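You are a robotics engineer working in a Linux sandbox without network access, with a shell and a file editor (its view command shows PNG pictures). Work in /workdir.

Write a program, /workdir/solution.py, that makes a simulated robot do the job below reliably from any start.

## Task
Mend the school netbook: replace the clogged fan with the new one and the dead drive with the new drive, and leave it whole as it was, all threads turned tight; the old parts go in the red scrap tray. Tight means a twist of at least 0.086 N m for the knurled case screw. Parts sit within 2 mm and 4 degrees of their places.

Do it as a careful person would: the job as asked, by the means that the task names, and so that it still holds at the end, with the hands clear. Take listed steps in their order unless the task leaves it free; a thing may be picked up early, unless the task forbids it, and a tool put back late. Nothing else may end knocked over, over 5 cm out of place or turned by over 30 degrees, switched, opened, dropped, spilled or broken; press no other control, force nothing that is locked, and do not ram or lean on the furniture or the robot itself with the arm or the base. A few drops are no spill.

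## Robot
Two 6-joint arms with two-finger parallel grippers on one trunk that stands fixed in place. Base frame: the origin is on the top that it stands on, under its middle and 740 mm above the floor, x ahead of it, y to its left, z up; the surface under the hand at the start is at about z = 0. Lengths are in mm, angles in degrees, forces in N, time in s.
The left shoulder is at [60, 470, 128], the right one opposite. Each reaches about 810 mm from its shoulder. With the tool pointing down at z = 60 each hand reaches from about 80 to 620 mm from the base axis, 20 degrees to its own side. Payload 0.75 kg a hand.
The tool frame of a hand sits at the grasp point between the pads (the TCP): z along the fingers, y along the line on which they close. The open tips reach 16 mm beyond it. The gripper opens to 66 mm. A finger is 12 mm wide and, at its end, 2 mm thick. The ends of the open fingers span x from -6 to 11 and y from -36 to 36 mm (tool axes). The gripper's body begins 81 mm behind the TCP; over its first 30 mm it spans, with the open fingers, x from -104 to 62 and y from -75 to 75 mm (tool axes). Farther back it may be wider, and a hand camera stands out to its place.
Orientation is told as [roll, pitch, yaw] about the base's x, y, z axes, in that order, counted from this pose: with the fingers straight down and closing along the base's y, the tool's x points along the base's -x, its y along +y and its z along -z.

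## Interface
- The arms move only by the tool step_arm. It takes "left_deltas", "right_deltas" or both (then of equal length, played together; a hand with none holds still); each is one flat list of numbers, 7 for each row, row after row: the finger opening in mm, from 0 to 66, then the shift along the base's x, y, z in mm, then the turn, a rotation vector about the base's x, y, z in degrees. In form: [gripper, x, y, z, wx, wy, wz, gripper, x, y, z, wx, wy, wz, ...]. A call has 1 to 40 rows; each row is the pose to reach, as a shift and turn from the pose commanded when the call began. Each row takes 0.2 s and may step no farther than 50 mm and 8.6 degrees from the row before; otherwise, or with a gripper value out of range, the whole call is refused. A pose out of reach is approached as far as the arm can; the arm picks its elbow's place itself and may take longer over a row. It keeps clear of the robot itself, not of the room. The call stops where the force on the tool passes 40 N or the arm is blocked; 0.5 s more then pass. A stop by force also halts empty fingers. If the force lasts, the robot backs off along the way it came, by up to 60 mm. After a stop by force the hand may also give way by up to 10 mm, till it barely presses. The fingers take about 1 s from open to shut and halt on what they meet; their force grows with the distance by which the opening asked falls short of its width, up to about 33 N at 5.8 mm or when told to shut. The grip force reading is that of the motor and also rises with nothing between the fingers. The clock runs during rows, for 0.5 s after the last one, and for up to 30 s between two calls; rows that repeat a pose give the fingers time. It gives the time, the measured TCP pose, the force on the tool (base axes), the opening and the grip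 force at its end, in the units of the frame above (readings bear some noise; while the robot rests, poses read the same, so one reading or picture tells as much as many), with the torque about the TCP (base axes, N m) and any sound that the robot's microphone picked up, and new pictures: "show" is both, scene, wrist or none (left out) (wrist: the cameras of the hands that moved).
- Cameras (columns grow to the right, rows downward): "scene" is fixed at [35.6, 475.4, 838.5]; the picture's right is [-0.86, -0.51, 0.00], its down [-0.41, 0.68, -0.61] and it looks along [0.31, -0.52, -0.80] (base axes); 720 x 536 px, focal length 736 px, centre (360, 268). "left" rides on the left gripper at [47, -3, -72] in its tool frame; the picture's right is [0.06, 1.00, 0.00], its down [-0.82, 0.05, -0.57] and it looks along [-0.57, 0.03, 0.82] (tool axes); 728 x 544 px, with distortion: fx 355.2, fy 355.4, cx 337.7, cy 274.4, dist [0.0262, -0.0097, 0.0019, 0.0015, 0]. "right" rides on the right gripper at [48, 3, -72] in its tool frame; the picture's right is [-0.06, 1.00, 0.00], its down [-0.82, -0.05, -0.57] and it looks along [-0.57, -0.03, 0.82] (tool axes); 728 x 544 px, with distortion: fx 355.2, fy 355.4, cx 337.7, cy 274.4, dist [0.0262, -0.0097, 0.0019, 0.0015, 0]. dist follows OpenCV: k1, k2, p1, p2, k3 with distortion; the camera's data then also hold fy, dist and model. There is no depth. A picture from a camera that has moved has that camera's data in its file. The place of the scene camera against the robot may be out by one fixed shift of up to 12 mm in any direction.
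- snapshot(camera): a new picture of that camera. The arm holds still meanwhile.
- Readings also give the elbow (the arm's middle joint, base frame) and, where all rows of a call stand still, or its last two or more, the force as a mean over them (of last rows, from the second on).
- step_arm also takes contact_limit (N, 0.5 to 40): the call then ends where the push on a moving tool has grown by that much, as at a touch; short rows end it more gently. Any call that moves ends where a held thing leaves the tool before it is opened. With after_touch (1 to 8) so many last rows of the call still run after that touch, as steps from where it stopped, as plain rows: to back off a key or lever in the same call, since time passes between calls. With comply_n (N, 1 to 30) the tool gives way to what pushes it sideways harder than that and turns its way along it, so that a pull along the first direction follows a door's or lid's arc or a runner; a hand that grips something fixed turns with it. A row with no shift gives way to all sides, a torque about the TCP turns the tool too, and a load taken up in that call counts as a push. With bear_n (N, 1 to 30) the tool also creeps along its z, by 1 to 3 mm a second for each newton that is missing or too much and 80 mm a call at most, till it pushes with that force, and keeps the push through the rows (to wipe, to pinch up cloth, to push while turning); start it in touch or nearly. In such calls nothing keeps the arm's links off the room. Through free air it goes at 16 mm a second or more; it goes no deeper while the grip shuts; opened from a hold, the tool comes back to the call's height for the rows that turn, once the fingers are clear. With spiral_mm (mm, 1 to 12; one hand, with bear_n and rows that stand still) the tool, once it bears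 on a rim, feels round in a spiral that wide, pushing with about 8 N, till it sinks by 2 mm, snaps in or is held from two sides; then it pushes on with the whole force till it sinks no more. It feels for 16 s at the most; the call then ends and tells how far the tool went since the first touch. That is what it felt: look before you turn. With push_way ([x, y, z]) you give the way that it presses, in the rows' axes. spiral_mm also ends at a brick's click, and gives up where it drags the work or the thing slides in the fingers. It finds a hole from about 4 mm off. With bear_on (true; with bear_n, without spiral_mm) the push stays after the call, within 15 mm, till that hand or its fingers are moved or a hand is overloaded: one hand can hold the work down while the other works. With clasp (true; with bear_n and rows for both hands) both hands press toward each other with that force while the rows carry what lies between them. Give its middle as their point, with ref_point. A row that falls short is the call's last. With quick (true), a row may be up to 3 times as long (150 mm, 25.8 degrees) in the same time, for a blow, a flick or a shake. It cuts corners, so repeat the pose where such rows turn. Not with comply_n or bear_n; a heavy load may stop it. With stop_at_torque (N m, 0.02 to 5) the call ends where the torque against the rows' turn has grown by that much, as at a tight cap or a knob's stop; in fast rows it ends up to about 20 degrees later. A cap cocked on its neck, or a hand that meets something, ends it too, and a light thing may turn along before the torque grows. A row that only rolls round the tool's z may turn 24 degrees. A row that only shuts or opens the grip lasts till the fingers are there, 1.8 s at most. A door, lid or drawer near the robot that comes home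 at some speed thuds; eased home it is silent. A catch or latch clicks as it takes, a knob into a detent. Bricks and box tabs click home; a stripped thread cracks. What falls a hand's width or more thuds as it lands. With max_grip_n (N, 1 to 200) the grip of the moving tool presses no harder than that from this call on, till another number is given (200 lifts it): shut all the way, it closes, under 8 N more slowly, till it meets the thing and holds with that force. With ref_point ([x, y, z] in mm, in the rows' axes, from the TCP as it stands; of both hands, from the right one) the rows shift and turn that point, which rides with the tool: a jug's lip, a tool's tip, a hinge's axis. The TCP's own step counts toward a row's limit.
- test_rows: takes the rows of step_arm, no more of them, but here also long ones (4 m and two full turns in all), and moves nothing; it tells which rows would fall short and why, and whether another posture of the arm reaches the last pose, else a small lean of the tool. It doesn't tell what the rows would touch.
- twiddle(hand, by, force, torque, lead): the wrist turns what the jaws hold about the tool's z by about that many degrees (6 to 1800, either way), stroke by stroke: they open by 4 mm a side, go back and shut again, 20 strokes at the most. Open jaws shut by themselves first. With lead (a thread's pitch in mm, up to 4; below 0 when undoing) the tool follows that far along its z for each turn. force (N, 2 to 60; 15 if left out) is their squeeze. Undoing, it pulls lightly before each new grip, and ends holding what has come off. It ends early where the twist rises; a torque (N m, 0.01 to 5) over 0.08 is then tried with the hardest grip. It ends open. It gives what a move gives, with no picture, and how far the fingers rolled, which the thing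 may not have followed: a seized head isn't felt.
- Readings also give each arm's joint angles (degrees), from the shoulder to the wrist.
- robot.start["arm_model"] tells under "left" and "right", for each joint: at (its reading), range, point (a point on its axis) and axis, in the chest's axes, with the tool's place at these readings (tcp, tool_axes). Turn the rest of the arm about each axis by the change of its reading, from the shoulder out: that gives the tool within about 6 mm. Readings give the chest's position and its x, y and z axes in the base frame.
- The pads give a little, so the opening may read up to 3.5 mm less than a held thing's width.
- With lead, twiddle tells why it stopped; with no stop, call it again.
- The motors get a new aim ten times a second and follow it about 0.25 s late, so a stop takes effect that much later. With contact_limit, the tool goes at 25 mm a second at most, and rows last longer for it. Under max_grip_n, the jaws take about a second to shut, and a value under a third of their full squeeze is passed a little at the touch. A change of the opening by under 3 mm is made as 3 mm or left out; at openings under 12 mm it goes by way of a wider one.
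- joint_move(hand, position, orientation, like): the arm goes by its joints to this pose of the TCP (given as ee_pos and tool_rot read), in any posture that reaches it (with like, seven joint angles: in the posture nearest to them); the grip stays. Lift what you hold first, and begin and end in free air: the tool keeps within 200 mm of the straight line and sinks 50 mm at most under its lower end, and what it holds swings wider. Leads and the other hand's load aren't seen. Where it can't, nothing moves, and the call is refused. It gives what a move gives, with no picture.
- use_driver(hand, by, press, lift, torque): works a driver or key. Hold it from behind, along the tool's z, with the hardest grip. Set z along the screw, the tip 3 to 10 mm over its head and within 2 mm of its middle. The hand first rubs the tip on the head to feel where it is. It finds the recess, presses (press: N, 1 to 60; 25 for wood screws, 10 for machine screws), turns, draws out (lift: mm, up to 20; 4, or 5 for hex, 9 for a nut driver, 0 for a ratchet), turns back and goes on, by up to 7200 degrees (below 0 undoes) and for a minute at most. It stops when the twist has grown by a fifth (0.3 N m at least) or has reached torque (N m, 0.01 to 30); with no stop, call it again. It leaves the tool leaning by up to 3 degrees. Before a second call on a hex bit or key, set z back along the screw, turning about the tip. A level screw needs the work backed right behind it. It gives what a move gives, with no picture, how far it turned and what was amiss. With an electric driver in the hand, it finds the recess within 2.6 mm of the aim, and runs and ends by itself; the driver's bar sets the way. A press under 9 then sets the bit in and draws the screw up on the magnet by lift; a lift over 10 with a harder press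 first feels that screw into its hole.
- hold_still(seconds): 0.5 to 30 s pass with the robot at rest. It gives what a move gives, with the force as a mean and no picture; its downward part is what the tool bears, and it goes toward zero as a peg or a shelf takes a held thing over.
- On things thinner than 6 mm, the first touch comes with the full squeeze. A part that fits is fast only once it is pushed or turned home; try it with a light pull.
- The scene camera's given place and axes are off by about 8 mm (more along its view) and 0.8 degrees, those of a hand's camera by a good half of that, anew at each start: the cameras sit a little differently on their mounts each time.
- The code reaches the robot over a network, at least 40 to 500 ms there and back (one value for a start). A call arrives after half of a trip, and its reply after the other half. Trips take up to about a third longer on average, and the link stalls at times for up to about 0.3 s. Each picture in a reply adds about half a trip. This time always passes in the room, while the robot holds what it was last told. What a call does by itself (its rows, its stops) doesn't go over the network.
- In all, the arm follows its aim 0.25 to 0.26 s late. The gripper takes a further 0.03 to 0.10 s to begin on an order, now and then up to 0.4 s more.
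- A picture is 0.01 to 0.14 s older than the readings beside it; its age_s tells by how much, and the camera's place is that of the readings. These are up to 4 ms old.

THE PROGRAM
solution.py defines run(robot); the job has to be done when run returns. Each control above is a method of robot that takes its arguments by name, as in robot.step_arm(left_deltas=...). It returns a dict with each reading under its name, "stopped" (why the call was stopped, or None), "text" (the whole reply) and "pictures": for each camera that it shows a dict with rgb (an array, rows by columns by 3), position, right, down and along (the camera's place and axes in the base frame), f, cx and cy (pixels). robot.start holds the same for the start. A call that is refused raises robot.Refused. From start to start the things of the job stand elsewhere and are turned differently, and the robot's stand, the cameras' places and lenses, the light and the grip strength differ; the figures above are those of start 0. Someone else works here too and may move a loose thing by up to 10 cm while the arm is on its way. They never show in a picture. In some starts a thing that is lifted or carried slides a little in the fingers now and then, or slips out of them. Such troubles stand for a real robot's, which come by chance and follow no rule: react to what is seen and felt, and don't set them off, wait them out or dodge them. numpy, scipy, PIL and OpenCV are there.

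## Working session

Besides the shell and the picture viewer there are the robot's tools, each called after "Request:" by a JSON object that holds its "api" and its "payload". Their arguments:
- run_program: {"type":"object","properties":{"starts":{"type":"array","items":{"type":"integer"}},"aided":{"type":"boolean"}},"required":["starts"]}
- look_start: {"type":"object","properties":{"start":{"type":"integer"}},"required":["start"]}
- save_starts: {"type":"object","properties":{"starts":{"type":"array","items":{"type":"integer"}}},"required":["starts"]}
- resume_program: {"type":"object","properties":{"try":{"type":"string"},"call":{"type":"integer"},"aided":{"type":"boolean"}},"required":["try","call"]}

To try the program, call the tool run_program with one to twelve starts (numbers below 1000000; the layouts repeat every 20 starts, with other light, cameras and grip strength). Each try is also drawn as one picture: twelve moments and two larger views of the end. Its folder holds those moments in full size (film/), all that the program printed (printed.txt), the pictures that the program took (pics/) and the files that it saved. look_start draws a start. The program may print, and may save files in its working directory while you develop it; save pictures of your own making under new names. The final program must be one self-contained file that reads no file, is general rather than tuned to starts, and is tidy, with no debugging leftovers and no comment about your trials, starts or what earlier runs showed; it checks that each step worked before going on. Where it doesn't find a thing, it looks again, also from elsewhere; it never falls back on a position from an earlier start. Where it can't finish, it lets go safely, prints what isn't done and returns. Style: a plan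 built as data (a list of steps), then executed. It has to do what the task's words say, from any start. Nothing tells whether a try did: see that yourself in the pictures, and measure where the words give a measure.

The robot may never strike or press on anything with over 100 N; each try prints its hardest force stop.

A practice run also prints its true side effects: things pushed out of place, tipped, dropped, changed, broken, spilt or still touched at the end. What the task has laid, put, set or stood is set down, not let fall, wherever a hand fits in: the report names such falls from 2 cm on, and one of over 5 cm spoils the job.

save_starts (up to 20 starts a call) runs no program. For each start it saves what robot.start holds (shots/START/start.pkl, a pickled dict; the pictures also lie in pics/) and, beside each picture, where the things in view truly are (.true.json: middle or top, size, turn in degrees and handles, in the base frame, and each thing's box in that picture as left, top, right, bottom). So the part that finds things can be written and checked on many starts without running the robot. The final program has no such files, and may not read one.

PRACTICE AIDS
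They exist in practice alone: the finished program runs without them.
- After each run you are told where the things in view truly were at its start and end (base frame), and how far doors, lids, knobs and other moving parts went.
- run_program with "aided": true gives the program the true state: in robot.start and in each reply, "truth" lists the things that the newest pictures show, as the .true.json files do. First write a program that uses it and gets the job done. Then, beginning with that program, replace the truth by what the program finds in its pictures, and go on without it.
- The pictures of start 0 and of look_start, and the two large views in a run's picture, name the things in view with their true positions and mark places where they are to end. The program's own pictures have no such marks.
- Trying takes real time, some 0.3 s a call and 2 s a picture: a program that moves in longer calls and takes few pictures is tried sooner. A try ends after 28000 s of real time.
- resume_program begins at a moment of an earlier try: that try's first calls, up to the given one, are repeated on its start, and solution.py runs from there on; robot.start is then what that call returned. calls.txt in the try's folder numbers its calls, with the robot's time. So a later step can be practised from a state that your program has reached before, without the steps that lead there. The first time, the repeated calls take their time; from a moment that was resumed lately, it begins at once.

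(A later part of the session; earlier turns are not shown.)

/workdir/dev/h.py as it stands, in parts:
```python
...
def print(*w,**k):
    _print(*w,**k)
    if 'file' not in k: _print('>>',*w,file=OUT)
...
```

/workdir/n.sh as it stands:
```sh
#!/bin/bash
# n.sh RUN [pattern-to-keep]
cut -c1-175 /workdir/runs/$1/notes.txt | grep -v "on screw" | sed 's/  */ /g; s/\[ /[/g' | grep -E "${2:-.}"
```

Request:
{"api": "resume_program", "payload": {"try": "024_start0", "call": 505, "aided": true}}

```text
start 0: the program ran to its end; ended at 1556 s after 480 calls; force stops 0; side effects: none; picture: runs/025_start0/film.png
truly, at the start (base frame, mm): new fan middle [410.0, -195.0, 25.0], turned -90.0 degrees; new drive middle [410.0, -300.0, 24.0], turned -90.0 degrees; service cover middle [322.0, 5.0, 54.0], turned -90.0 degrees; knurled case screw middle [277.0, 108.0, 52.0], turned -90.0 degrees; knurled case screw middle [277.0, -98.0, 52.0], turned -90.0 degrees; long-life battery middle [407.0, 5.0, 47.0], turned -90.0 degrees; clogged fan middle [320.0, 55.0, 41.0], turned -90.0 degrees; scrap tray top [390.0, 265.0, 16.0], turned -90.0 degrees; school netbook middle [345.0, 5.0, 33.0], turned -90.0 degrees; blue work board middle [340.0, 5.0, 11.0], turned -90.0 degrees; red scrap tray middle [390.0, 265.0, 23.0], turned -90.0 degrees; netbook leaflet middle [604.0, 41.0, 133.0], turned -90.0 degrees
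truly, at the end (base frame, mm): new fan middle [319.0, 55.0, 41.0], turned -90.0 degrees; service cover middle [321.0, 5.0, 54.0], turned -90.0 degrees; knurled case screw middle [276.0, 108.0, 52.0], turned -101.0 degrees; knurled case screw middle [277.0, -98.0, 52.0], turned -105.0 degrees; long-life battery middle [407.0, 5.0, 47.0], turned -90.0 degrees; clogged fan middle [390.0, 307.0, 21.0], turned -90.0 degrees; dead drive middle [391.0, 232.0, 20.0], turned -90.0 degrees; red scrap tray middle [390.0, 265.0, 23.0], turned -90.0 degrees; school netbook middle [344.0, 5.0, 33.0], turned -90.0 degrees; blue work board middle [340.0, 5.0, 11.0], turned -90.0 degrees; netbook leaflet middle [604.0, 41.0, 133.0], turned -90.0 degrees
tighten the left screw: the left screw isn't tight
tighten the right screw: the right screw isn't tight
tighten the right screw: the right screw isn't tight
The netbook is mended.
```

```bash
cd /workdir && ./n.sh 025_start0 | cut -c1-150; grep "on screw" runs/025_start0/notes.txt | cut -c1-130 | sed 's/  */ /g' | head -12
```

```text
== 18 start the right screw call 505 t=775.5
 no fix #1
 no fix #2
[518] gripped L16.2 right screw [-90.1 189.1 15.2 -0.0 -0.2 0.3] T[-90,189,24]y17t0 [0.1 0.6 -0.2 0.3 0.3 -0.2] [0.3 1.0 -0.2 0.4 0.2 -0.3]
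 drag 7.4/0 4.4/-1 1.6/-1 -1.3/-3
[523] lifted L16.2 right screw [-89.6 188.6 27.2 -0.6 -0.4 15.3] T[-90,189,36]y32t1 True [-0.3 1.2 -1.3 0.3 0.2 0.3]
[524] in hand L16.2 right screw [-89.7 188.6 27.2 -0.6 -0.4 15.2] T[-90,189,36]y32t1 25 25 30 [-0.1 0.0 -0.1 0.0 -0.0 0.0]
[526] in hand L16.2 right screw [-71.3 -102.8 60.7 0.5 0.0 0.3] T[-72,-102,70]y17t1 29 29 30 [-0.0 -0.0 -0.0 0.0 -0.0 0.0]
 drag -1.8/1 -1.7/6
[531] down L16.2 right screw [-59.3 -102.8 50.2 -0.0 0.1 0.2] T[-60,-102,59]y17t0 [-0.3 -0.0 -0.2 0.0 -0.1 0.1]
[533] in hand L16.2 right screw [-59.0 -103.4 56.3 -0.1 0.1 0.2] T[-60,-103,66]y17t0 30 30 30 [0.0 0.0 0.0 -0.0 0.0 -0.0]
 drag -1.8/-5 -1.7/2 -1.7/7
[551] down L16.2 right screw [-68.2 -102.9 47.0 -0.0 0.2 -0.2] T[-69,-102,56]y16t0 [0.5 0.1 -0.2 0.0 -0.2 0.5]
[555] let go L30.1 right screw [-68.3 -103.3 46.6 -0.1 -0.0 0.1] T[-69,-102,56]y16t0 True [-0.3 -0.8 -0.2 -0.1 -0.0 0.0]
== 19 start the left screw call 555 t=840.7
[564] gripped L16.2 left screw [-90.7 245.4 15.4 0.1 0.2 0.2] T[-91,246,24]y15t1 [0.4 0.1 -0.2 -0.2 -0.1 -0.2] [0.7 -0.3 -0.3 -0.4 -0.2 -0.2]
 drag 8.9/4 5.4/3 2.7/4 0.3/6
[569] lifted L16.2 left screw [-89.1 242.6 25.8 -0.3 -0.0 15.8] T[-90,243,34]y31t1 True [-0.5 1.3 0.3 0.2 0.0 -0.1]
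[570] in hand L16.2 left screw [-89.3 242.5 25.7 -0.2 -0.0 15.8] T[-90,243,34]y31t1 27 23 31 [-0.0 -0.1 -0.0 0.1 -0.0 -0.0]
[572] in hand L16.2 left screw [-69.0 102.1 64.0 0.3 0.2 0.0] T[-69,103,72]y15t1 28 26 30 [-0.0 -0.0 -0.0 0.0 -0.0 0.0]
 drag -2.1/2 -2.1/4
[575] down L16.2 left screw [-59.6 103.3 50.6 -0.2 -0.2 0.3] T[-60,104,59]y15t1 [-0.9 1.1 -0.6 0.2 0.2 -0.0]
[577] in hand L16.2 left screw [-58.9 102.3 55.3 -0.2 -0.2 0.4] T[-59,103,65]y15t1 24 24 31 [-0.0 0.0 0.0 -0.0 -0.0 -0.0]
 drag -3.0/-3 -2.2/-1 -1.7/0 -1.7/2 -1.6/3 -1.6/5
[591] down L16.2 left screw [-67.7 104.0 46.9 -0.1 0.1 0.5] T[-68,104,56]y15t0 [-0.6 0.3 -0.1 0.1 -0.1 -0.1]
[595] let go L30.1 left screw [-67.5 103.7 46.7 0.2 -0.1 0.3] T[-68,104,56]y15t0 True [0.4 -0.7 -0.1 0.2 -0.1 -0.0]
== 20 tighten the left screw call 595 t=891.9
 !! [646] None stopped in row 16 (left hand): the torque grew by the amount asked; the commanded pose is 
 !! [663] None stopped in row 10 (left hand): the torque grew by the amount asked; the commanded pose is 
[663] twisted L16.3 left screw [-68.6 104.1 42.0 0.0 0.0 0.3] T[-69,104,52]y-3t0 0.22 13.6 True
 !! [670] None stopped in row 11 (left hand): the torque grew by the amount asked; the commanded pose is 
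[670] twisted L16.3 left screw [-68.6 104.0 42.0 0.0 0.0 0.3] T[-69,104,52]y-5t0 0.22 15.9 True
 !! [677] None stopped in row 11 (left hand): the torque grew by the amount asked; the commanded pose is 
[677] twisted L16.2 left screw [-68.5 103.9 42.0 0.0 0.0 0.3] T[-69,104,52]y-6t0 0.22 15.3 True
[692] twisted L16.2 left screw [-68.5 104.0 42.0 0.0 0.0 0.3] T[-69,104,52]y-6t0 0.12 11.7 False
>> tighten the left screw: the left screw isn't tight
 !! [706] None stopped in row 4 (left hand): the torque grew by the amount asked; the commanded pose is n
 !! [713] None stopped in row 13 (left hand): the torque grew by the amount asked; the commanded pose is 
[713] twisted L16.3 left screw [-68.6 104.0 42.0 0.0 0.0 0.3] T[-69,104,52]y-8t0 0.22 18.9 True
 !! [718] None stopped in row 13 (left hand): the torque grew by the amount asked; the commanded pose is 
[718] twisted L16.2 left screw [-68.5 104.0 42.0 0.0 0.0 0.3] T[-69,104,52]y-9t0 0.22 18.8 True
 !! [723] None stopped in row 15 (left hand): the torque grew by the amount asked; the commanded pose is 
[723] twisted L16.3 left screw [-68.4 103.9 42.0 0.0 0.0 0.3] T[-69,104,52]y-11t0 0.22 22.5 True
 !! [730] None stopped in row 6 (left hand): the torque grew by the amount asked; the commanded pose is n
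[730] twisted L16.5 left screw [-68.4 103.9 42.0 0.0 0.0 0.2] T[-69,104,52]y-11t0 0.12 5.3 True
== 21 clear the left hand call 732 t=1133.6
== 22 tighten the right screw call 733 t=1137.6
 !! [781] None stopped in row 14 (right hand): the torque grew by the amount asked; the commanded pose is
[792] twisted R16.3 right screw [-67.9 -102.5 42.0 0.0 0.0 0.0] T[-69,-102,52]y0t0 0.22 23.4 False
[805] twisted R16.5 right screw [-67.8 -102.6 42.0 0.0 0.0 0.1] T[-69,-102,52]y-2t0 0.22 23.5 False
[813] twisted R16.5 right screw [-67.8 -102.6 42.0 0.0 0.0 0.2] T[-69,-102,52]y-5t0 0.22 23.4 False
[821] twisted R16.2 right screw [-67.8 -102.6 42.0 0.0 0.0 0.1] T[-69,-102,52]y-6t0 0.12 11.3 False
>> tighten the right screw: the right screw isn't tight
 !! [835] None stopped in row 4 (right hand): the torque grew by the amount asked; the commanded pose is 
[848] twisted R16.3 right screw [-67.9 -103.1 42.0 0.0 0.0 0.1] T[-69,-103,52]y-8t0 0.22 23.2 False
[859] twisted R16.3 right screw [-67.9 -103.5 42.0 0.0 0.0 0.2] T[-69,-103,52]y-10t0 0.22 22.8 False
 !! [864] None stopped in row 12 (right hand): the torque grew by the amount asked; the commanded pose is
[864] twisted R16.3 right screw [-67.9 -103.8 42.0 0.0 0.0 0.2] T[-69,-103,52]y-11t0 0.22 17.2 True
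[872] twisted R16.3 right screw [-67.9 -103.8 42.0 0.0 0.0 0.2] T[-69,-103,52]y-11t0 0.12 11.5 False
>> tighten the right screw: the right screw isn't tight
 !! [881] None stopped in row 4 (right hand): the torque grew by the amount asked; the commanded pose is 
[889] twisted R16.2 right screw [-68.0 -104.0 42.0 0.0 0.0 0.1] T[-69,-103,52]y-13t0 0.22 23.1 False
 !! [894] None stopped in row 15 (right hand): the torque grew by the amount asked; the commanded pose is
[894] twisted R16.3 right screw [-68.0 -104.0 42.0 0.0 0.0 0.1] T[-69,-103,52]y-14t0 0.22 22.6 True
[908] twisted R16.3 right screw [-67.9 -104.0 42.0 0.0 0.0 0.1] T[-69,-103,52]y-15t0 0.22 23.8 False
 !! [913] None stopped in row 6 (right hand): the torque grew by the amount asked; the commanded pose is 
[913] twisted R16.5 right screw [-68.0 -104.2 42.0 0.0 0.0 0.2] T[-69,-103,52]y-16t0 0.12 5.1 True
== 23 put the battery in call 915 t=1458.5
[928] gripped R53.5 battery [-227.1 -176.1 0.2 -0.0 0.4 20.0] T[-227,-176,15]y20t0 [0.6 0.2 0.3 0.0 -0.3 0.2] [-0.3 0.5 0.6 0.0 -0.2 0.1]
 drag 5.7/-1 2.9/-2 -0.2/-2
[931] lifted R53.5 battery [-226.8 -176.1 9.4 -0.3 0.5 20.0] T[-227,-176,24]y20t0 True [-0.3 -0.1 -0.2 0.3 -0.0 0.0]
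[932] in hand R53.5 battery [-226.8 -176.1 9.2 -0.3 0.5 20.1] T[-227,-176,24]y20t0 122 122 124 [-0.0 -0.0 -0.2 0.0 -0.0 0.1]
[934] in hand R53.5 battery [61.6 -4.5 58.1 -0.8 0.2 -0.2] T[61,-4,73]y0t1 117 117 124 [0.0 -0.0 -0.0 -0.0 -0.0 0.0]
 !! [973] snap 
 drag -23.2/7 -20.1/-8 -18.7/-16 -18.5/-22 -18.6/-28 -18.7/-32 -20.6/-41 -18.5/-25 -17.1/-10 -12.8/-11 -12.6/-3 -12.6/5 -9.2/5 -7.7/6 -6.7/-6 -6.7/-15
[980] down R53.5 battery [62.1 -0.1 31.0 -0.0 -0.1 0.2] T[62,0,47]y0t0 [0.2 -0.8 1.0 0.0 0.1 -0.0]
[984] let go R65.5 battery [62.3 -0.9 31.5 -0.2 0.2 0.0] T[62,0,47]y0t0 True [0.0 -0.2 -0.5 -0.2 0.2 -0.0]
== 24 clear the right hand call 984 t=1550.8
>> The netbook is mended.
[602] on screw L30.1 left screw [-67.9 104.1 46.7 0.0 0.0 0.5] T[-68,104,56]y15t0 [ 0.4 -0.4 0.5 -0.2 -0.2 -0.3]
[612] on screw L30.4 left screw [-68.1 104.1 46.0 0.0 0.0 0.5] T[-68,104,55]y56t0 [ 0.8 -2.8 4.4 -0.8 -0.3 -0.0]
[616] on screw L30.1 left screw [-68.1 104.1 45.3 0.0 0.0 0.4] T[-68,104,55]y97t0 [ 0.8 -0.6 -0.9 -0.1 -0.3 0.4]
[620] on screw L30.4 left screw [-68.1 104.2 44.6 0.0 0.0 0.4] T[-68,104,54]y141t0 [-0.5 0.7 -0.6 0.3 0.0 -0.3]
[624] on screw L30.3 left screw [-68.2 104.2 43.9 0.0 0.0 0.4] T[-68,104,54]y183t0 [ 1.1 -1.8 -0.1 -0.3 -0.1 -0.2]
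[639] on screw L30.1 left screw [-68.3 104.2 43.2 0.0 0.0 0.4] T[-68,104,53]y223t0 [-1.0 2.8 -1.2 0.5 0.2 0.1]
[645] on screw L30.4 left screw [-68.6 104.2 42.5 0.0 0.0 0.4] T[-69,104,52]y264t0 [-1.9 1.1 0.1 -0.4 -0.1 0.3]
[661] on screw L30.3 left screw [-68.6 104.1 42.0 0.0 0.0 0.3] T[-69,104,52]y-2t0 [ 1.7 -1.6 1.3 0.6 0.3 -0.1]
[668] on screw L30.3 left screw [-68.6 104.0 42.0 0.0 0.0 0.3] T[-69,104,52]y-3t0 [-0.7 -1.4 0.8 -0.6 -0.0 -0.1]
[675] on screw L30.3 left screw [-68.5 103.9 42.0 0.0 0.0 0.3] T[-69,104,52]y-5t0 [ 0.4 1.2 0.5 0.3 -0.5 -0.3]
[690] on screw L30.1 left screw [-68.5 104.0 42.0 0.0 0.0 0.3] T[-69,104,52]y-6t0 [-0.3 1.3 0.8 0.1 -0.2 -0.1]
[705] on screw L30.1 left screw [-68.6 104.1 42.0 0.0 0.0 0.3] T[-69,104,52]y-6t0 [ 0.3 -1.2 1.0 -0.2 -0.1 -0.1]
```

View /workdir/runs/025_start0/film.png

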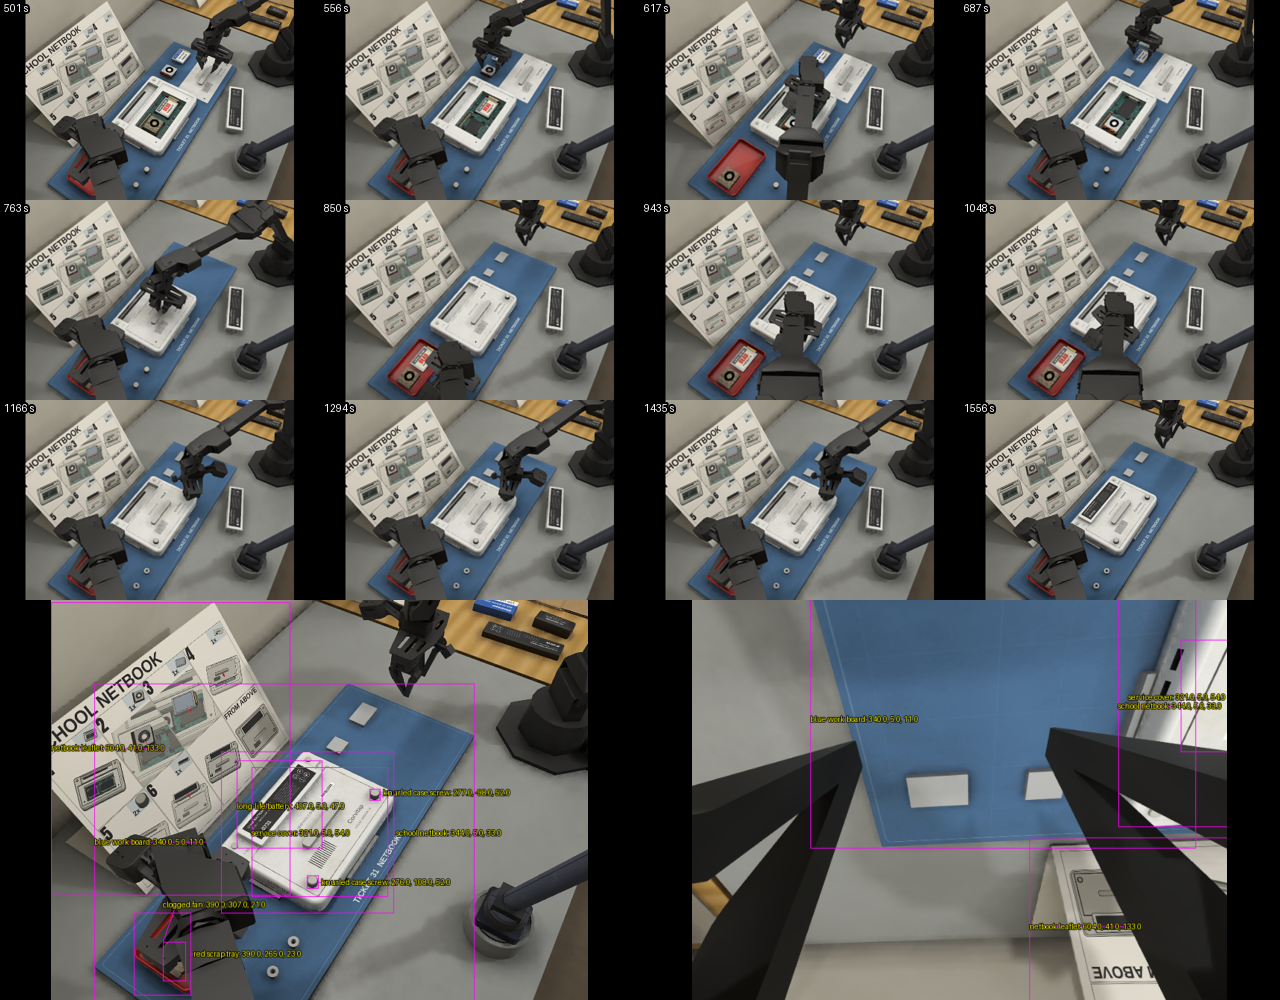

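```bash
cd /workdir && cat > dev/t4.py <<'E'
import pickle,sys,numpy as np
L=pickle.load(open(f'runs/{sys.argv[1]}/log.pkl','rb')); n0=int(sys.argv[2])
for i,(n,k,r) in enumerate(L):
    if n!='step_arm' or 'stop_at_torque' not in k: continue
    h='left' if 'left_deltas' in k else 'right'; rows=np.reshape(k[h+'_deltas'],(-1,7))
    p=[x[2] for x in L[:i] if h+'_torque' in x[2]][-1]
    sc=[t for t in r.get('truth',[]) if 'screw' in t['name'] and (t['centre'][1]>0)==(h=='left')]
    print(i+n0,h[0],k['stop_at_torque'],'asked',rows[:,6].min().round(0),'rolled',round(r[h+'_joint angles'][6]-p[h+'_joint angles'][6],1),'Tz',p[h+'_torque'][2],'->',r[h+'_torque'][2],'grip',r[h+'_gripper_force'],bool(r['stopped']),sc and sc[0]['yaw'], r['text'][-160:] if '-v' in sys.argv else '')
E
python3 dev/t4.py 025_start0 505
```

```text
603 l 0.1 asked -319.0 rolled -0.2 Tz -0.14 -> -0.13 grip 0.1 False -34.0 
613 l 0.1 asked -319.0 rolled -0.3 Tz 0.05 -> -0.09 grip 0.0 False 7.0 
617 l 0.1 asked -319.0 rolled -0.1 Tz -0.06 -> -0.15 grip 0.0 False 51.0 
621 l 0.1 asked -319.0 rolled 0.2 Tz -0.04 -> -0.05 grip 0.0 False 93.0 
625 l 0.1 asked -319.0 rolled -0.1 Tz 0.0 -> -0.08 grip 0.0 False 133.0 
640 l 0.1 asked -319.0 rolled -0.3 Tz 0.0 -> -0.07 grip 0.0 False 174.0 
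646 l 0.1 asked -319.0 rolled -303.9 Tz 0.06 -> -0.15 grip 33.0 True -92.0 
663 l 0.22 asked -24.0 rolled -13.7 Tz 0.04 -> -0.21 grip 32.9 True -93.0 
670 l 0.22 asked -24.0 rolled -15.8 Tz -0.05 -> -0.11 grip 33.1 True -95.0 
677 l 0.22 asked -24.0 rolled -15.2 Tz 0.0 -> -0.12 grip 32.6 True -96.0 
692 l 0.12 asked -12.0 rolled -11.7 Tz 0.05 -> 0.19 grip 32.4 False -96.0 
706 l 0.1 asked -319.0 rolled -9.5 Tz -0.01 -> -0.22 grip 31.9 True -96.0 
713 l 0.22 asked -24.0 rolled -19.0 Tz 0.02 -> -0.12 grip 33.2 True -98.0 
718 l 0.22 asked -24.0 rolled -18.9 Tz -0.12 -> -0.05 grip 32.4 True -99.0 
723 l 0.22 asked -24.0 rolled -22.5 Tz -0.03 -> -0.15 grip 33.0 True -101.0 
730 l 0.12 asked -12.0 rolled -5.3 Tz -0.02 -> -0.18 grip 32.9 True -101.0 
745 r 0.1 asked -320.0 rolled 0.6 Tz 0.06 -> -0.18 grip 0.1 False -32.0 
749 r 0.1 asked -320.0 rolled 0.0 Tz -0.14 -> -0.07 grip 0.1 False 8.0 
755 r 0.1 asked -320.0 rolled 0.3 Tz 0.06 -> -0.14 grip 0.1 False 50.0 
759 r 0.1 asked -320.0 rolled 0.0 Tz -0.17 -> -0.1 grip 0.0 False 92.0 
767 r 0.1 asked -320.0 rolled 0.4 Tz -0.09 -> -0.12 grip 0.1 False 132.0 
774 r 0.1 asked -320.0 rolled 0.2 Tz -0.19 -> -0.16 grip 0.1 False 174.0 
781 r 0.1 asked -320.0 rolled 260.4 Tz -0.01 -> -0.37 grip 33.2 True -87.0 
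792 r 0.22 asked -24.0 rolled 23.4 Tz 0.04 -> 0.21 grip 32.7 False -90.0 
805 r 0.22 asked -24.0 rolled 23.7 Tz 0.06 -> 0.25 grip 33.0 False -92.0 
813 r 0.22 asked -24.0 rolled 23.4 Tz -0.08 -> 0.24 grip 33.2 False -95.0 
821 r 0.12 asked -12.0 rolled 11.3 Tz 0.05 -> 0.24 grip 32.7 False -96.0 
835 r 0.1 asked -320.0 rolled 8.2 Tz -0.02 -> -0.28 grip 33.0 True -96.0 
848 r 0.22 asked -24.0 rolled 23.1 Tz 0.07 -> 0.31 grip 33.1 False -98.0 
859 r 0.22 asked -24.0 rolled 22.7 Tz -0.14 -> 0.28 grip 33.1 False -100.0 
864 r 0.22 asked -24.0 rolled 17.2 Tz -0.13 -> -0.18 grip 32.9 True -101.0 
872 r 0.12 asked -12.0 rolled 11.4 Tz 0.0 -> 0.18 grip 33.0 False -101.0 
881 r 0.1 asked -320.0 rolled 13.5 Tz -0.1 -> -0.22 grip 32.6 True -101.0 
889 r 0.22 asked -24.0 rolled 23.1 Tz 0.04 -> 0.24 grip 32.6 False -103.0 
894 r 0.22 asked -24.0 rolled 22.6 Tz -0.1 -> -0.18 grip 32.9 True -104.0 
908 r 0.22 asked -24.0 rolled 23.8 Tz 0.03 -> 0.22 grip 33.9 False -105.0 
913 r 0.12 asked -12.0 rolled 5.1 Tz -0.03 -> -0.08 grip 33.2 True -106.0 
```

```bash
cd /workdir && grep "drag -23.2" runs/025_start0/notes.txt; python3 - <<'E'
import pickle,numpy as np
L=pickle.load(open('/workdir/runs/025_start0/log.pkl','rb'))
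for i in range(934-505,981-505):
    n,k,r=L[i]
    if n!='step_arm': continue
    rows=np.reshape(k['right_deltas'],(-1,7))
    t=[t for t in r.get('truth',[]) if 'battery' in t['name']]
    print(i+505,len(rows),rows[-1,1:].round(1).tolist(),r['right_ee_pos'],r['right_tool_rot'],r['right_ft_force'],r['right_joint angles'][3],'short' in r['text'])
E
```

```text
     drag -23.2/7 -20.1/-8 -18.7/-16 -18.5/-22 -18.6/-28 -18.7/-32 -20.6/-41 -18.5/-25 -17.1/-10 -12.8/-11 -12.6/-3 -12.6/5 -9.2/5 -7.7/6 -6.7/-6 -6.7/-15 -6.7/-21 -6.6/-20 -6.5/-11 -6.5/-1 -5.2/-1 -5.2/-5 -5.2/-10 -5.1/-7 -5.1/-6 -4.9/3 -4.8/5 -4.9/1 -0.6/-2 -0.6/-1 -0.6/-1 -0.6/-6 -0.6/-12 -0.6/-6 -0.6/-0 -0.5/3
935 2 [-0.9, 1.4, -8.5, 0.2, 0.3, 0.9] [405.0, 0.4, 90.9] [1.8, 4.8, -88.3] [1.2, 2.6, 1.4] 38.4 False
936 2 [-0.5, 1.9, -1.8, 0.3, 0.1, -0.0] [404.0, 0.7, 84.1] [1.1, 4.5, -88.4] [-12.2, -17.0, -3.4] 38.4 False
937 2 [1.6, 2.8, 10.3, 1.0, -0.7, -0.0] [405.2, 2.8, 87.6] [1.5, 5.1, -88.4] [-10.9, -13.9, -7.5] 37.7 False
938 2 [-0.2, -1.0, 1.8, -0.3, -0.1, 0.3] [405.0, 2.4, 88.8] [1.4, 5.1, -88.2] [-10.1, -13.6, -7.4] 37.4 False
939 2 [-0.2, -1.0, -0.0, -0.3, 0.0, -0.1] [406.1, 2.6, 94.0] [1.7, 5.0, -88.1] [-5.2, -6.5, -3.5] 35.7 False
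940 2 [-1.2, -0.4, -6.0, -0.2, 0.5, -0.6] [406.2, 3.3, 87.5] [1.6, 5.0, -88.2] [5.4, 7.1, 1.0] 36.8 False
941 2 [-1.0, -1.3, 7.5, 0.3, -0.3, 0.1] [404.5, 1.2, 84.8] [1.1, 4.4, -88.3] [7.6, 10.9, -3.0] 37.3 False
942 2 [0.7, 0.9, 4.5, 0.5, -0.4, 0.1] [405.4, 2.0, 85.2] [1.3, 4.7, -88.4] [11.4, 14.5, -3.6] 37.4 False
943 2 [-0.5, -0.7, 2.4, 0.1, -0.1, 0.0] [404.9, 1.2, 85.5] [1.1, 4.5, -88.5] [6.2, 7.1, -6.5] 37.4 False
944 2 [0.6, 0.7, 3.8, 0.4, -0.4, 0.5] [405.6, 1.8, 89.7] [1.6, 4.9, -88.4] [6.9, 9.0, -4.8] 37.3 False
945 2 [-0.5, -0.5, -3.6, -0.0, -0.2, 0.0] [405.6, 1.9, 89.0] [1.8, 5.2, -88.3] [16.2, 21.2, -1.0] 38.4 False
946 2 [-0.5, -0.2, -2.5, -0.2, 0.0, 0.1] [404.8, 1.0, 85.9] [1.8, 5.2, -88.3] [16.1, 21.1, -1.3] 39.8 False
947 2 [0.3, 0.7, -2.4, -0.2, 0.0, 0.1] [405.4, 0.6, 84.5] [1.9, 5.1, -88.3] [15.4, 19.0, -1.1] 40.2 False
948 2 [-0.3, 1.1, -2.5, -0.1, 0.1, 0.1] [405.6, 1.0, 84.3] [2.0, 5.2, -88.3] [10.8, 12.3, -4.0] 40.3 False
949 2 [-0.5, 0.7, -2.5, -0.2, 0.2, 0.1] [405.1, 0.7, 84.4] [2.0, 5.1, -88.3] [5.4, 8.1, -2.4] 40.3 False
950 2 [-0.1, 0.9, -2.5, -0.1, 0.2, 0.1] [404.5, 0.3, 84.5] [1.9, 4.9, -87.9] [-7.4, -10.3, -5.7] 40.3 False
951 2 [0.5, 1.3, -2.5, 0.1, 0.1, -0.3] [405.5, 3.0, 86.4] [2.2, 5.7, -87.9] [-3.1, -4.3, -1.9] 40.0 False
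952 2 [-0.5, -1.4, -2.5, -0.7, 0.4, -0.3] [404.6, 1.3, 84.3] [1.5, 4.7, -87.9] [-11.6, -19.7, -6.1] 38.7 False
953 2 [0.5, 0.4, -2.5, 0.3, -0.3, -0.3] [405.6, 3.2, 82.9] [1.9, 5.1, -88.3] [4.8, 4.8, 3.8] 38.9 False
954 2 [-0.5, -1.5, -2.6, -0.1, 0.1, 0.1] [405.3, 2.2, 78.6] [1.9, 5.1, -88.4] [10.3, 12.7, 4.6] 40.3 False
955 2 [-0.2, -0.5, -2.5, -0.1, 0.1, 0.2] [405.3, 2.3, 78.4] [1.9, 5.1, -88.4] [9.2, 11.5, 5.3] 40.4 False
956 2 [-0.2, -0.6, -2.5, -0.1, 0.1, 0.2] [405.3, 2.2, 78.4] [1.9, 5.1, -88.4] [6.9, 8.0, 2.9] 40.4 False
957 2 [-0.2, -0.5, -2.5, -0.1, 0.1, 0.2] [405.4, 2.4, 75.0] [1.8, 5.2, -88.4] [6.0, 9.2, 2.5] 41.1 False
958 2 [-0.3, -0.7, -2.5, -0.2, -0.0, 0.2] [405.5, 2.2, 73.5] [1.9, 5.2, -88.0] [7.9, 11.7, 6.6] 41.4 False
959 2 [-0.4, -0.5, -2.5, -0.2, 0.1, -0.1] [405.2, 1.9, 72.5] [2.1, 5.5, -87.9] [9.8, 13.9, 6.6] 42.7 False
960 2 [-0.1, -0.2, -2.5, -0.5, 0.3, -0.2] [405.2, 1.9, 72.5] [2.1, 5.5, -87.9] [-6.5, -9.9, -2.0] 42.7 False
961 2 [-0.2, -0.3, -2.5, -0.5, 0.3, -0.2] [405.2, 1.9, 72.5] [2.0, 5.4, -87.9] [-7.0, -11.6, -1.9] 42.5 False
962 2 [-0.2, -0.3, -2.5, -0.4, 0.2, -0.2] [405.2, 1.9, 72.4] [1.9, 5.2, -87.9] [-6.7, -11.7, -0.1] 41.8 False
963 2 [-0.1, -0.2, -2.5, -0.2, 0.1, -0.2] [405.3, 1.9, 72.3] [1.8, 5.0, -87.9] [-7.2, -10.8, 1.7] 41.4 False
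964 2 [-0.2, -0.2, -2.5, 0.0, 0.0, -0.2] [405.2, 1.9, 72.3] [1.8, 5.0, -87.9] [-1.6, -3.3, 5.7] 41.3 False
965 2 [-0.2, -0.3, -2.5, 0.0, 0.0, -0.2] [405.2, 2.1, 71.0] [2.0, 5.1, -88.2] [8.9, 10.0, 13.1] 42.2 False
966 2 [-0.2, -0.5, -2.5, -0.1, 0.2, 0.1] [405.1, 2.0, 71.0] [2.1, 5.3, -88.2] [9.5, 11.0, 11.9] 42.7 False
967 2 [-0.1, -0.4, -2.5, -0.3, 0.3, 0.1] [405.1, 2.0, 71.0] [2.1, 5.3, -88.2] [-6.4, -9.0, 7.5] 42.7 False
968 2 [-0.1, -0.4, -2.5, -0.3, 0.3, 0.1] [405.2, 2.1, 70.9] [2.0, 5.1, -88.2] [-5.1, -7.8, 10.3] 42.2 False
969 2 [-0.2, -0.5, -2.5, -0.1, 0.2, 0.1] [405.2, 2.1, 70.9] [2.0, 5.2, -88.2] [-0.9, -1.4, 13.8] 42.3 False
970 2 [-0.2, -0.5, -2.5, -0.2, 0.2, 0.1] [405.3, 2.1, 70.7] [1.7, 5.1, -88.3] [-6.1, -8.9, 13.7] 41.7 False
971 2 [-0.3, -0.5, -2.5, -0.1, -0.1, 0.2] [405.3, 2.1, 70.6] [1.8, 5.3, -88.3] [6.5, 9.2, 18.6] 42.0 False
972 2 [-0.3, -0.5, -2.4, -0.3, 0.0, 0.2] [405.2, 2.1, 70.6] [1.9, 5.5, -88.3] [1.5, 2.1, 18.4] 42.8 False
973 2 [-0.2, -0.5, -2.4, -0.5, 0.1, 0.2] [405.1, 2.8, 66.4] [1.8, 5.3, -88.2] [-5.1, -7.1, 13.9] 42.5 False
974 2 [-0.1, -1.1, -0.6, -0.3, 0.0, 0.1] [405.1, 2.8, 66.4] [1.8, 5.3, -88.2] [9.2, 13.5, 18.4] 42.6 False
975 2 [-0.1, -1.1, -0.5, -0.3, 0.0, 0.1] [405.0, 2.8, 66.4] [1.9, 5.3, -88.2] [2.7, 2.9, 17.1] 42.7 False
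976 2 [0.0, -1.1, -0.5, -0.3, 0.1, 0.1] [404.9, 2.7, 66.4] [2.0, 5.4, -88.2] [-4.3, -4.4, 13.4] 43.1 False
977 2 [0.1, -1.0, -0.5, -0.4, 0.2, 0.1] [404.9, 2.7, 66.4] [2.0, 5.4, -88.2] [0.9, 2.0, 14.6] 43.1 False
978 2 [0.1, -1.1, -0.5, -0.4, 0.2, 0.1] [404.9, 2.7, 66.4] [1.8, 5.0, -88.1] [-3.9, -2.3, 12.9] 42.1 False
979 2 [0.1, -1.0, -0.6, 0.0, 0.0, -0.0] [404.9, 2.6, 66.4] [1.9, 5.0, -88.1] [12.2, 19.2, 18.6] 42.1 False
980 2 [0.1, -0.9, -0.6, 0.0, 0.1, -0.0] [404.8, 2.5, 66.3] [1.9, 5.0, -88.1] [5.1, 10.4, 16.9] 42.4 False
```

```bash
cd /workdir && ./n.sh 023_start4 | sed -n '/== 6/,/== 7/p' | cut -c1-150; ./n.sh 023_start4 | sed -n '/== 1/,/== 2/p' | cut -c1-150 | head -14; grep "on screw" runs/023_start4/notes.txt | sed 's/.*T\[/T[/' | cut -d' ' -f1 | tr '\n' ' '
```

```text
== 6 stand the right screw in a holder call 210 t=447.4
[223] gripped L16.4 right screw [-68.1 -102.7 46.7 -0.1 -0.1 -0.2] T[-68,-102,56]y24t0 [-0.4 -0.4 0.1 -0.1 0.1 0.1] [-0.2 -0.4 0.0 -0.1 0.1 0.1]
 drag 5.0/6
[225] lifted L16.4 right screw [-67.3 -102.8 52.1 -0.4 -0.4 14.9] T[-68,-102,62]y39t1 False [-0.5 -0.2 5.0 0.2 0.2 0.0]
[230] let go L30.2 right screw [-68.0 -102.6 46.9 -0.8 -0.9 0.0] T[-69,-102,56]y32t0 True [0.3 -0.4 0.1 -0.8 -0.9 -0.0]
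>> stand the right screw in a holder: the right screw doesn't come out
[250] gripped L16.6 right screw [-68.5 -102.3 46.6 -0.1 0.6 -0.1] T[-69,-101,56]y33t0 [0.9 1.1 1.2 0.1 -0.6 0.1] [0.2 -0.3 1.6 -0.3 -0.6 0.1]
 drag -0.9/3
[252] lifted L16.6 right screw [-68.3 -103.4 58.8 -1.2 0.3 14.8] T[-69,-103,68]y46t1 True [-0.7 0.6 -0.9 0.7 0.5 0.1]
[253] in hand L16.6 right screw [-68.7 -103.5 58.7 -1.2 0.3 14.8] T[-69,-103,68]y46t1 0.88 1.6 [0.0 -0.2 -0.1 0.0 -0.0 -0.0]
 no fix #52
[255] in hand L16.6 right screw [-90.0 192.0 36.3 0.1 -0.1 -0.3] T[-90,192,46]y30t0 1.0 0.8 [0.0 0.0 0.0 -0.0 0.0 0.0]
 drag -7.9/-2 -5.6/-2 -2.7/-2 -1.2/-1 -1.2/0 -1.2/2 -1.2/3 -1.1/5
[272] down L16.6 right screw [-89.9 189.3 14.4 -0.1 -0.1 -0.0] T[-90,189,24]y31t0 [-0.0 0.8 0.4 0.1 0.1 0.0]
[276] let go L30.4 right screw [-89.8 189.6 15.2 0.5 0.0 0.0] T[-90,189,24]y31t0 True [0.1 -0.5 0.4 0.5 0.0 0.0]
== 7 clear the left hand call 276 t=547.9
== 1 take the battery out call 11 t=17.7
 drag -4.7/-1 -4.6/1 -4.7/3 -4.5/4
[20] holding L0.0 [-0.0 1.0 -2.4 -1.4 2.8 2.4]
[33] gripped R53.5 battery [62.9 0.6 32.2 0.1 -0.1 0.0] T[62,1,47]y0t0 [1.0 1.9 0.2 0.2 -0.2 -0.1] [-0.4 1.5 0.2 -0.0 0.1 0.0]
 !! [41] pop stopped in row 2 (right hand): the held thing left the tool; the commanded pose is now the
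 drag 20.7/3 20.6/6 17.8/3 17.6/4 17.3/6 14.6/2 10.8/-0
>> take the battery out: the battery slipped out of the right hand
 drag -4.3/2 -4.2/4
[53] holding L0.0 [-0.8 0.4 -2.0 -1.2 2.7 2.5]
[56] found R65.9 battery [62.3 0.1 43.1 -0.4 0.3 -0.2] T[62,1,59]y0t0
[70] gripped R53.5 battery [62.5 0.4 43.3 -0.4 0.1 -0.2] T[62,1,59]y0t1 [-0.1 -0.6 -0.0 -0.1 0.1 -0.0] [-0.1 -1.0 -0.4 -0.2 0.1 -0.0]
 drag 16.3/-5 15.8/-1 15.5/2 10.8/-4 7.8/-5 5.9/-1 5.2/5 1.7/7 -2.3/4
[79] lifted R53.5 battery [65.0 -1.7 66.6 -0.3 0.1 -0.3] T[65,-1,82]y-1t2 True [-2.5 2.2 -2.3 -0.1 -0.0 0.2]
[80] in hand R53.5 battery [65.0 -2.3 66.9 -1.9 0.1 -0.6] T[65,-1,82]y-1t2 0.92 3.3 [-0.1 -0.5 0.3 -1.6 0.0 -0.2]
T[-68,-102,52]y0t0 T[-69,-102,52]y-41t0 T[-69,-102,53]y-83t0 T[-69,-102,54]y233t0 T[-69,-102,54]y194t0 T[-69,-102,55]y151t0 T[-69,-102,56]y108t0 T[-69,-102,56]y65t0 T[-68,104,52]y0t0 T[-68,104,52]y-41t0 T[-69,104,53]y-82t0 T[-69,104,54]y233t0 T[-69,104,54]y190t0 T[-69,104,55]y146t0 T[-69,104,56]y105t0 T[-68,104,56]y63t0 
```

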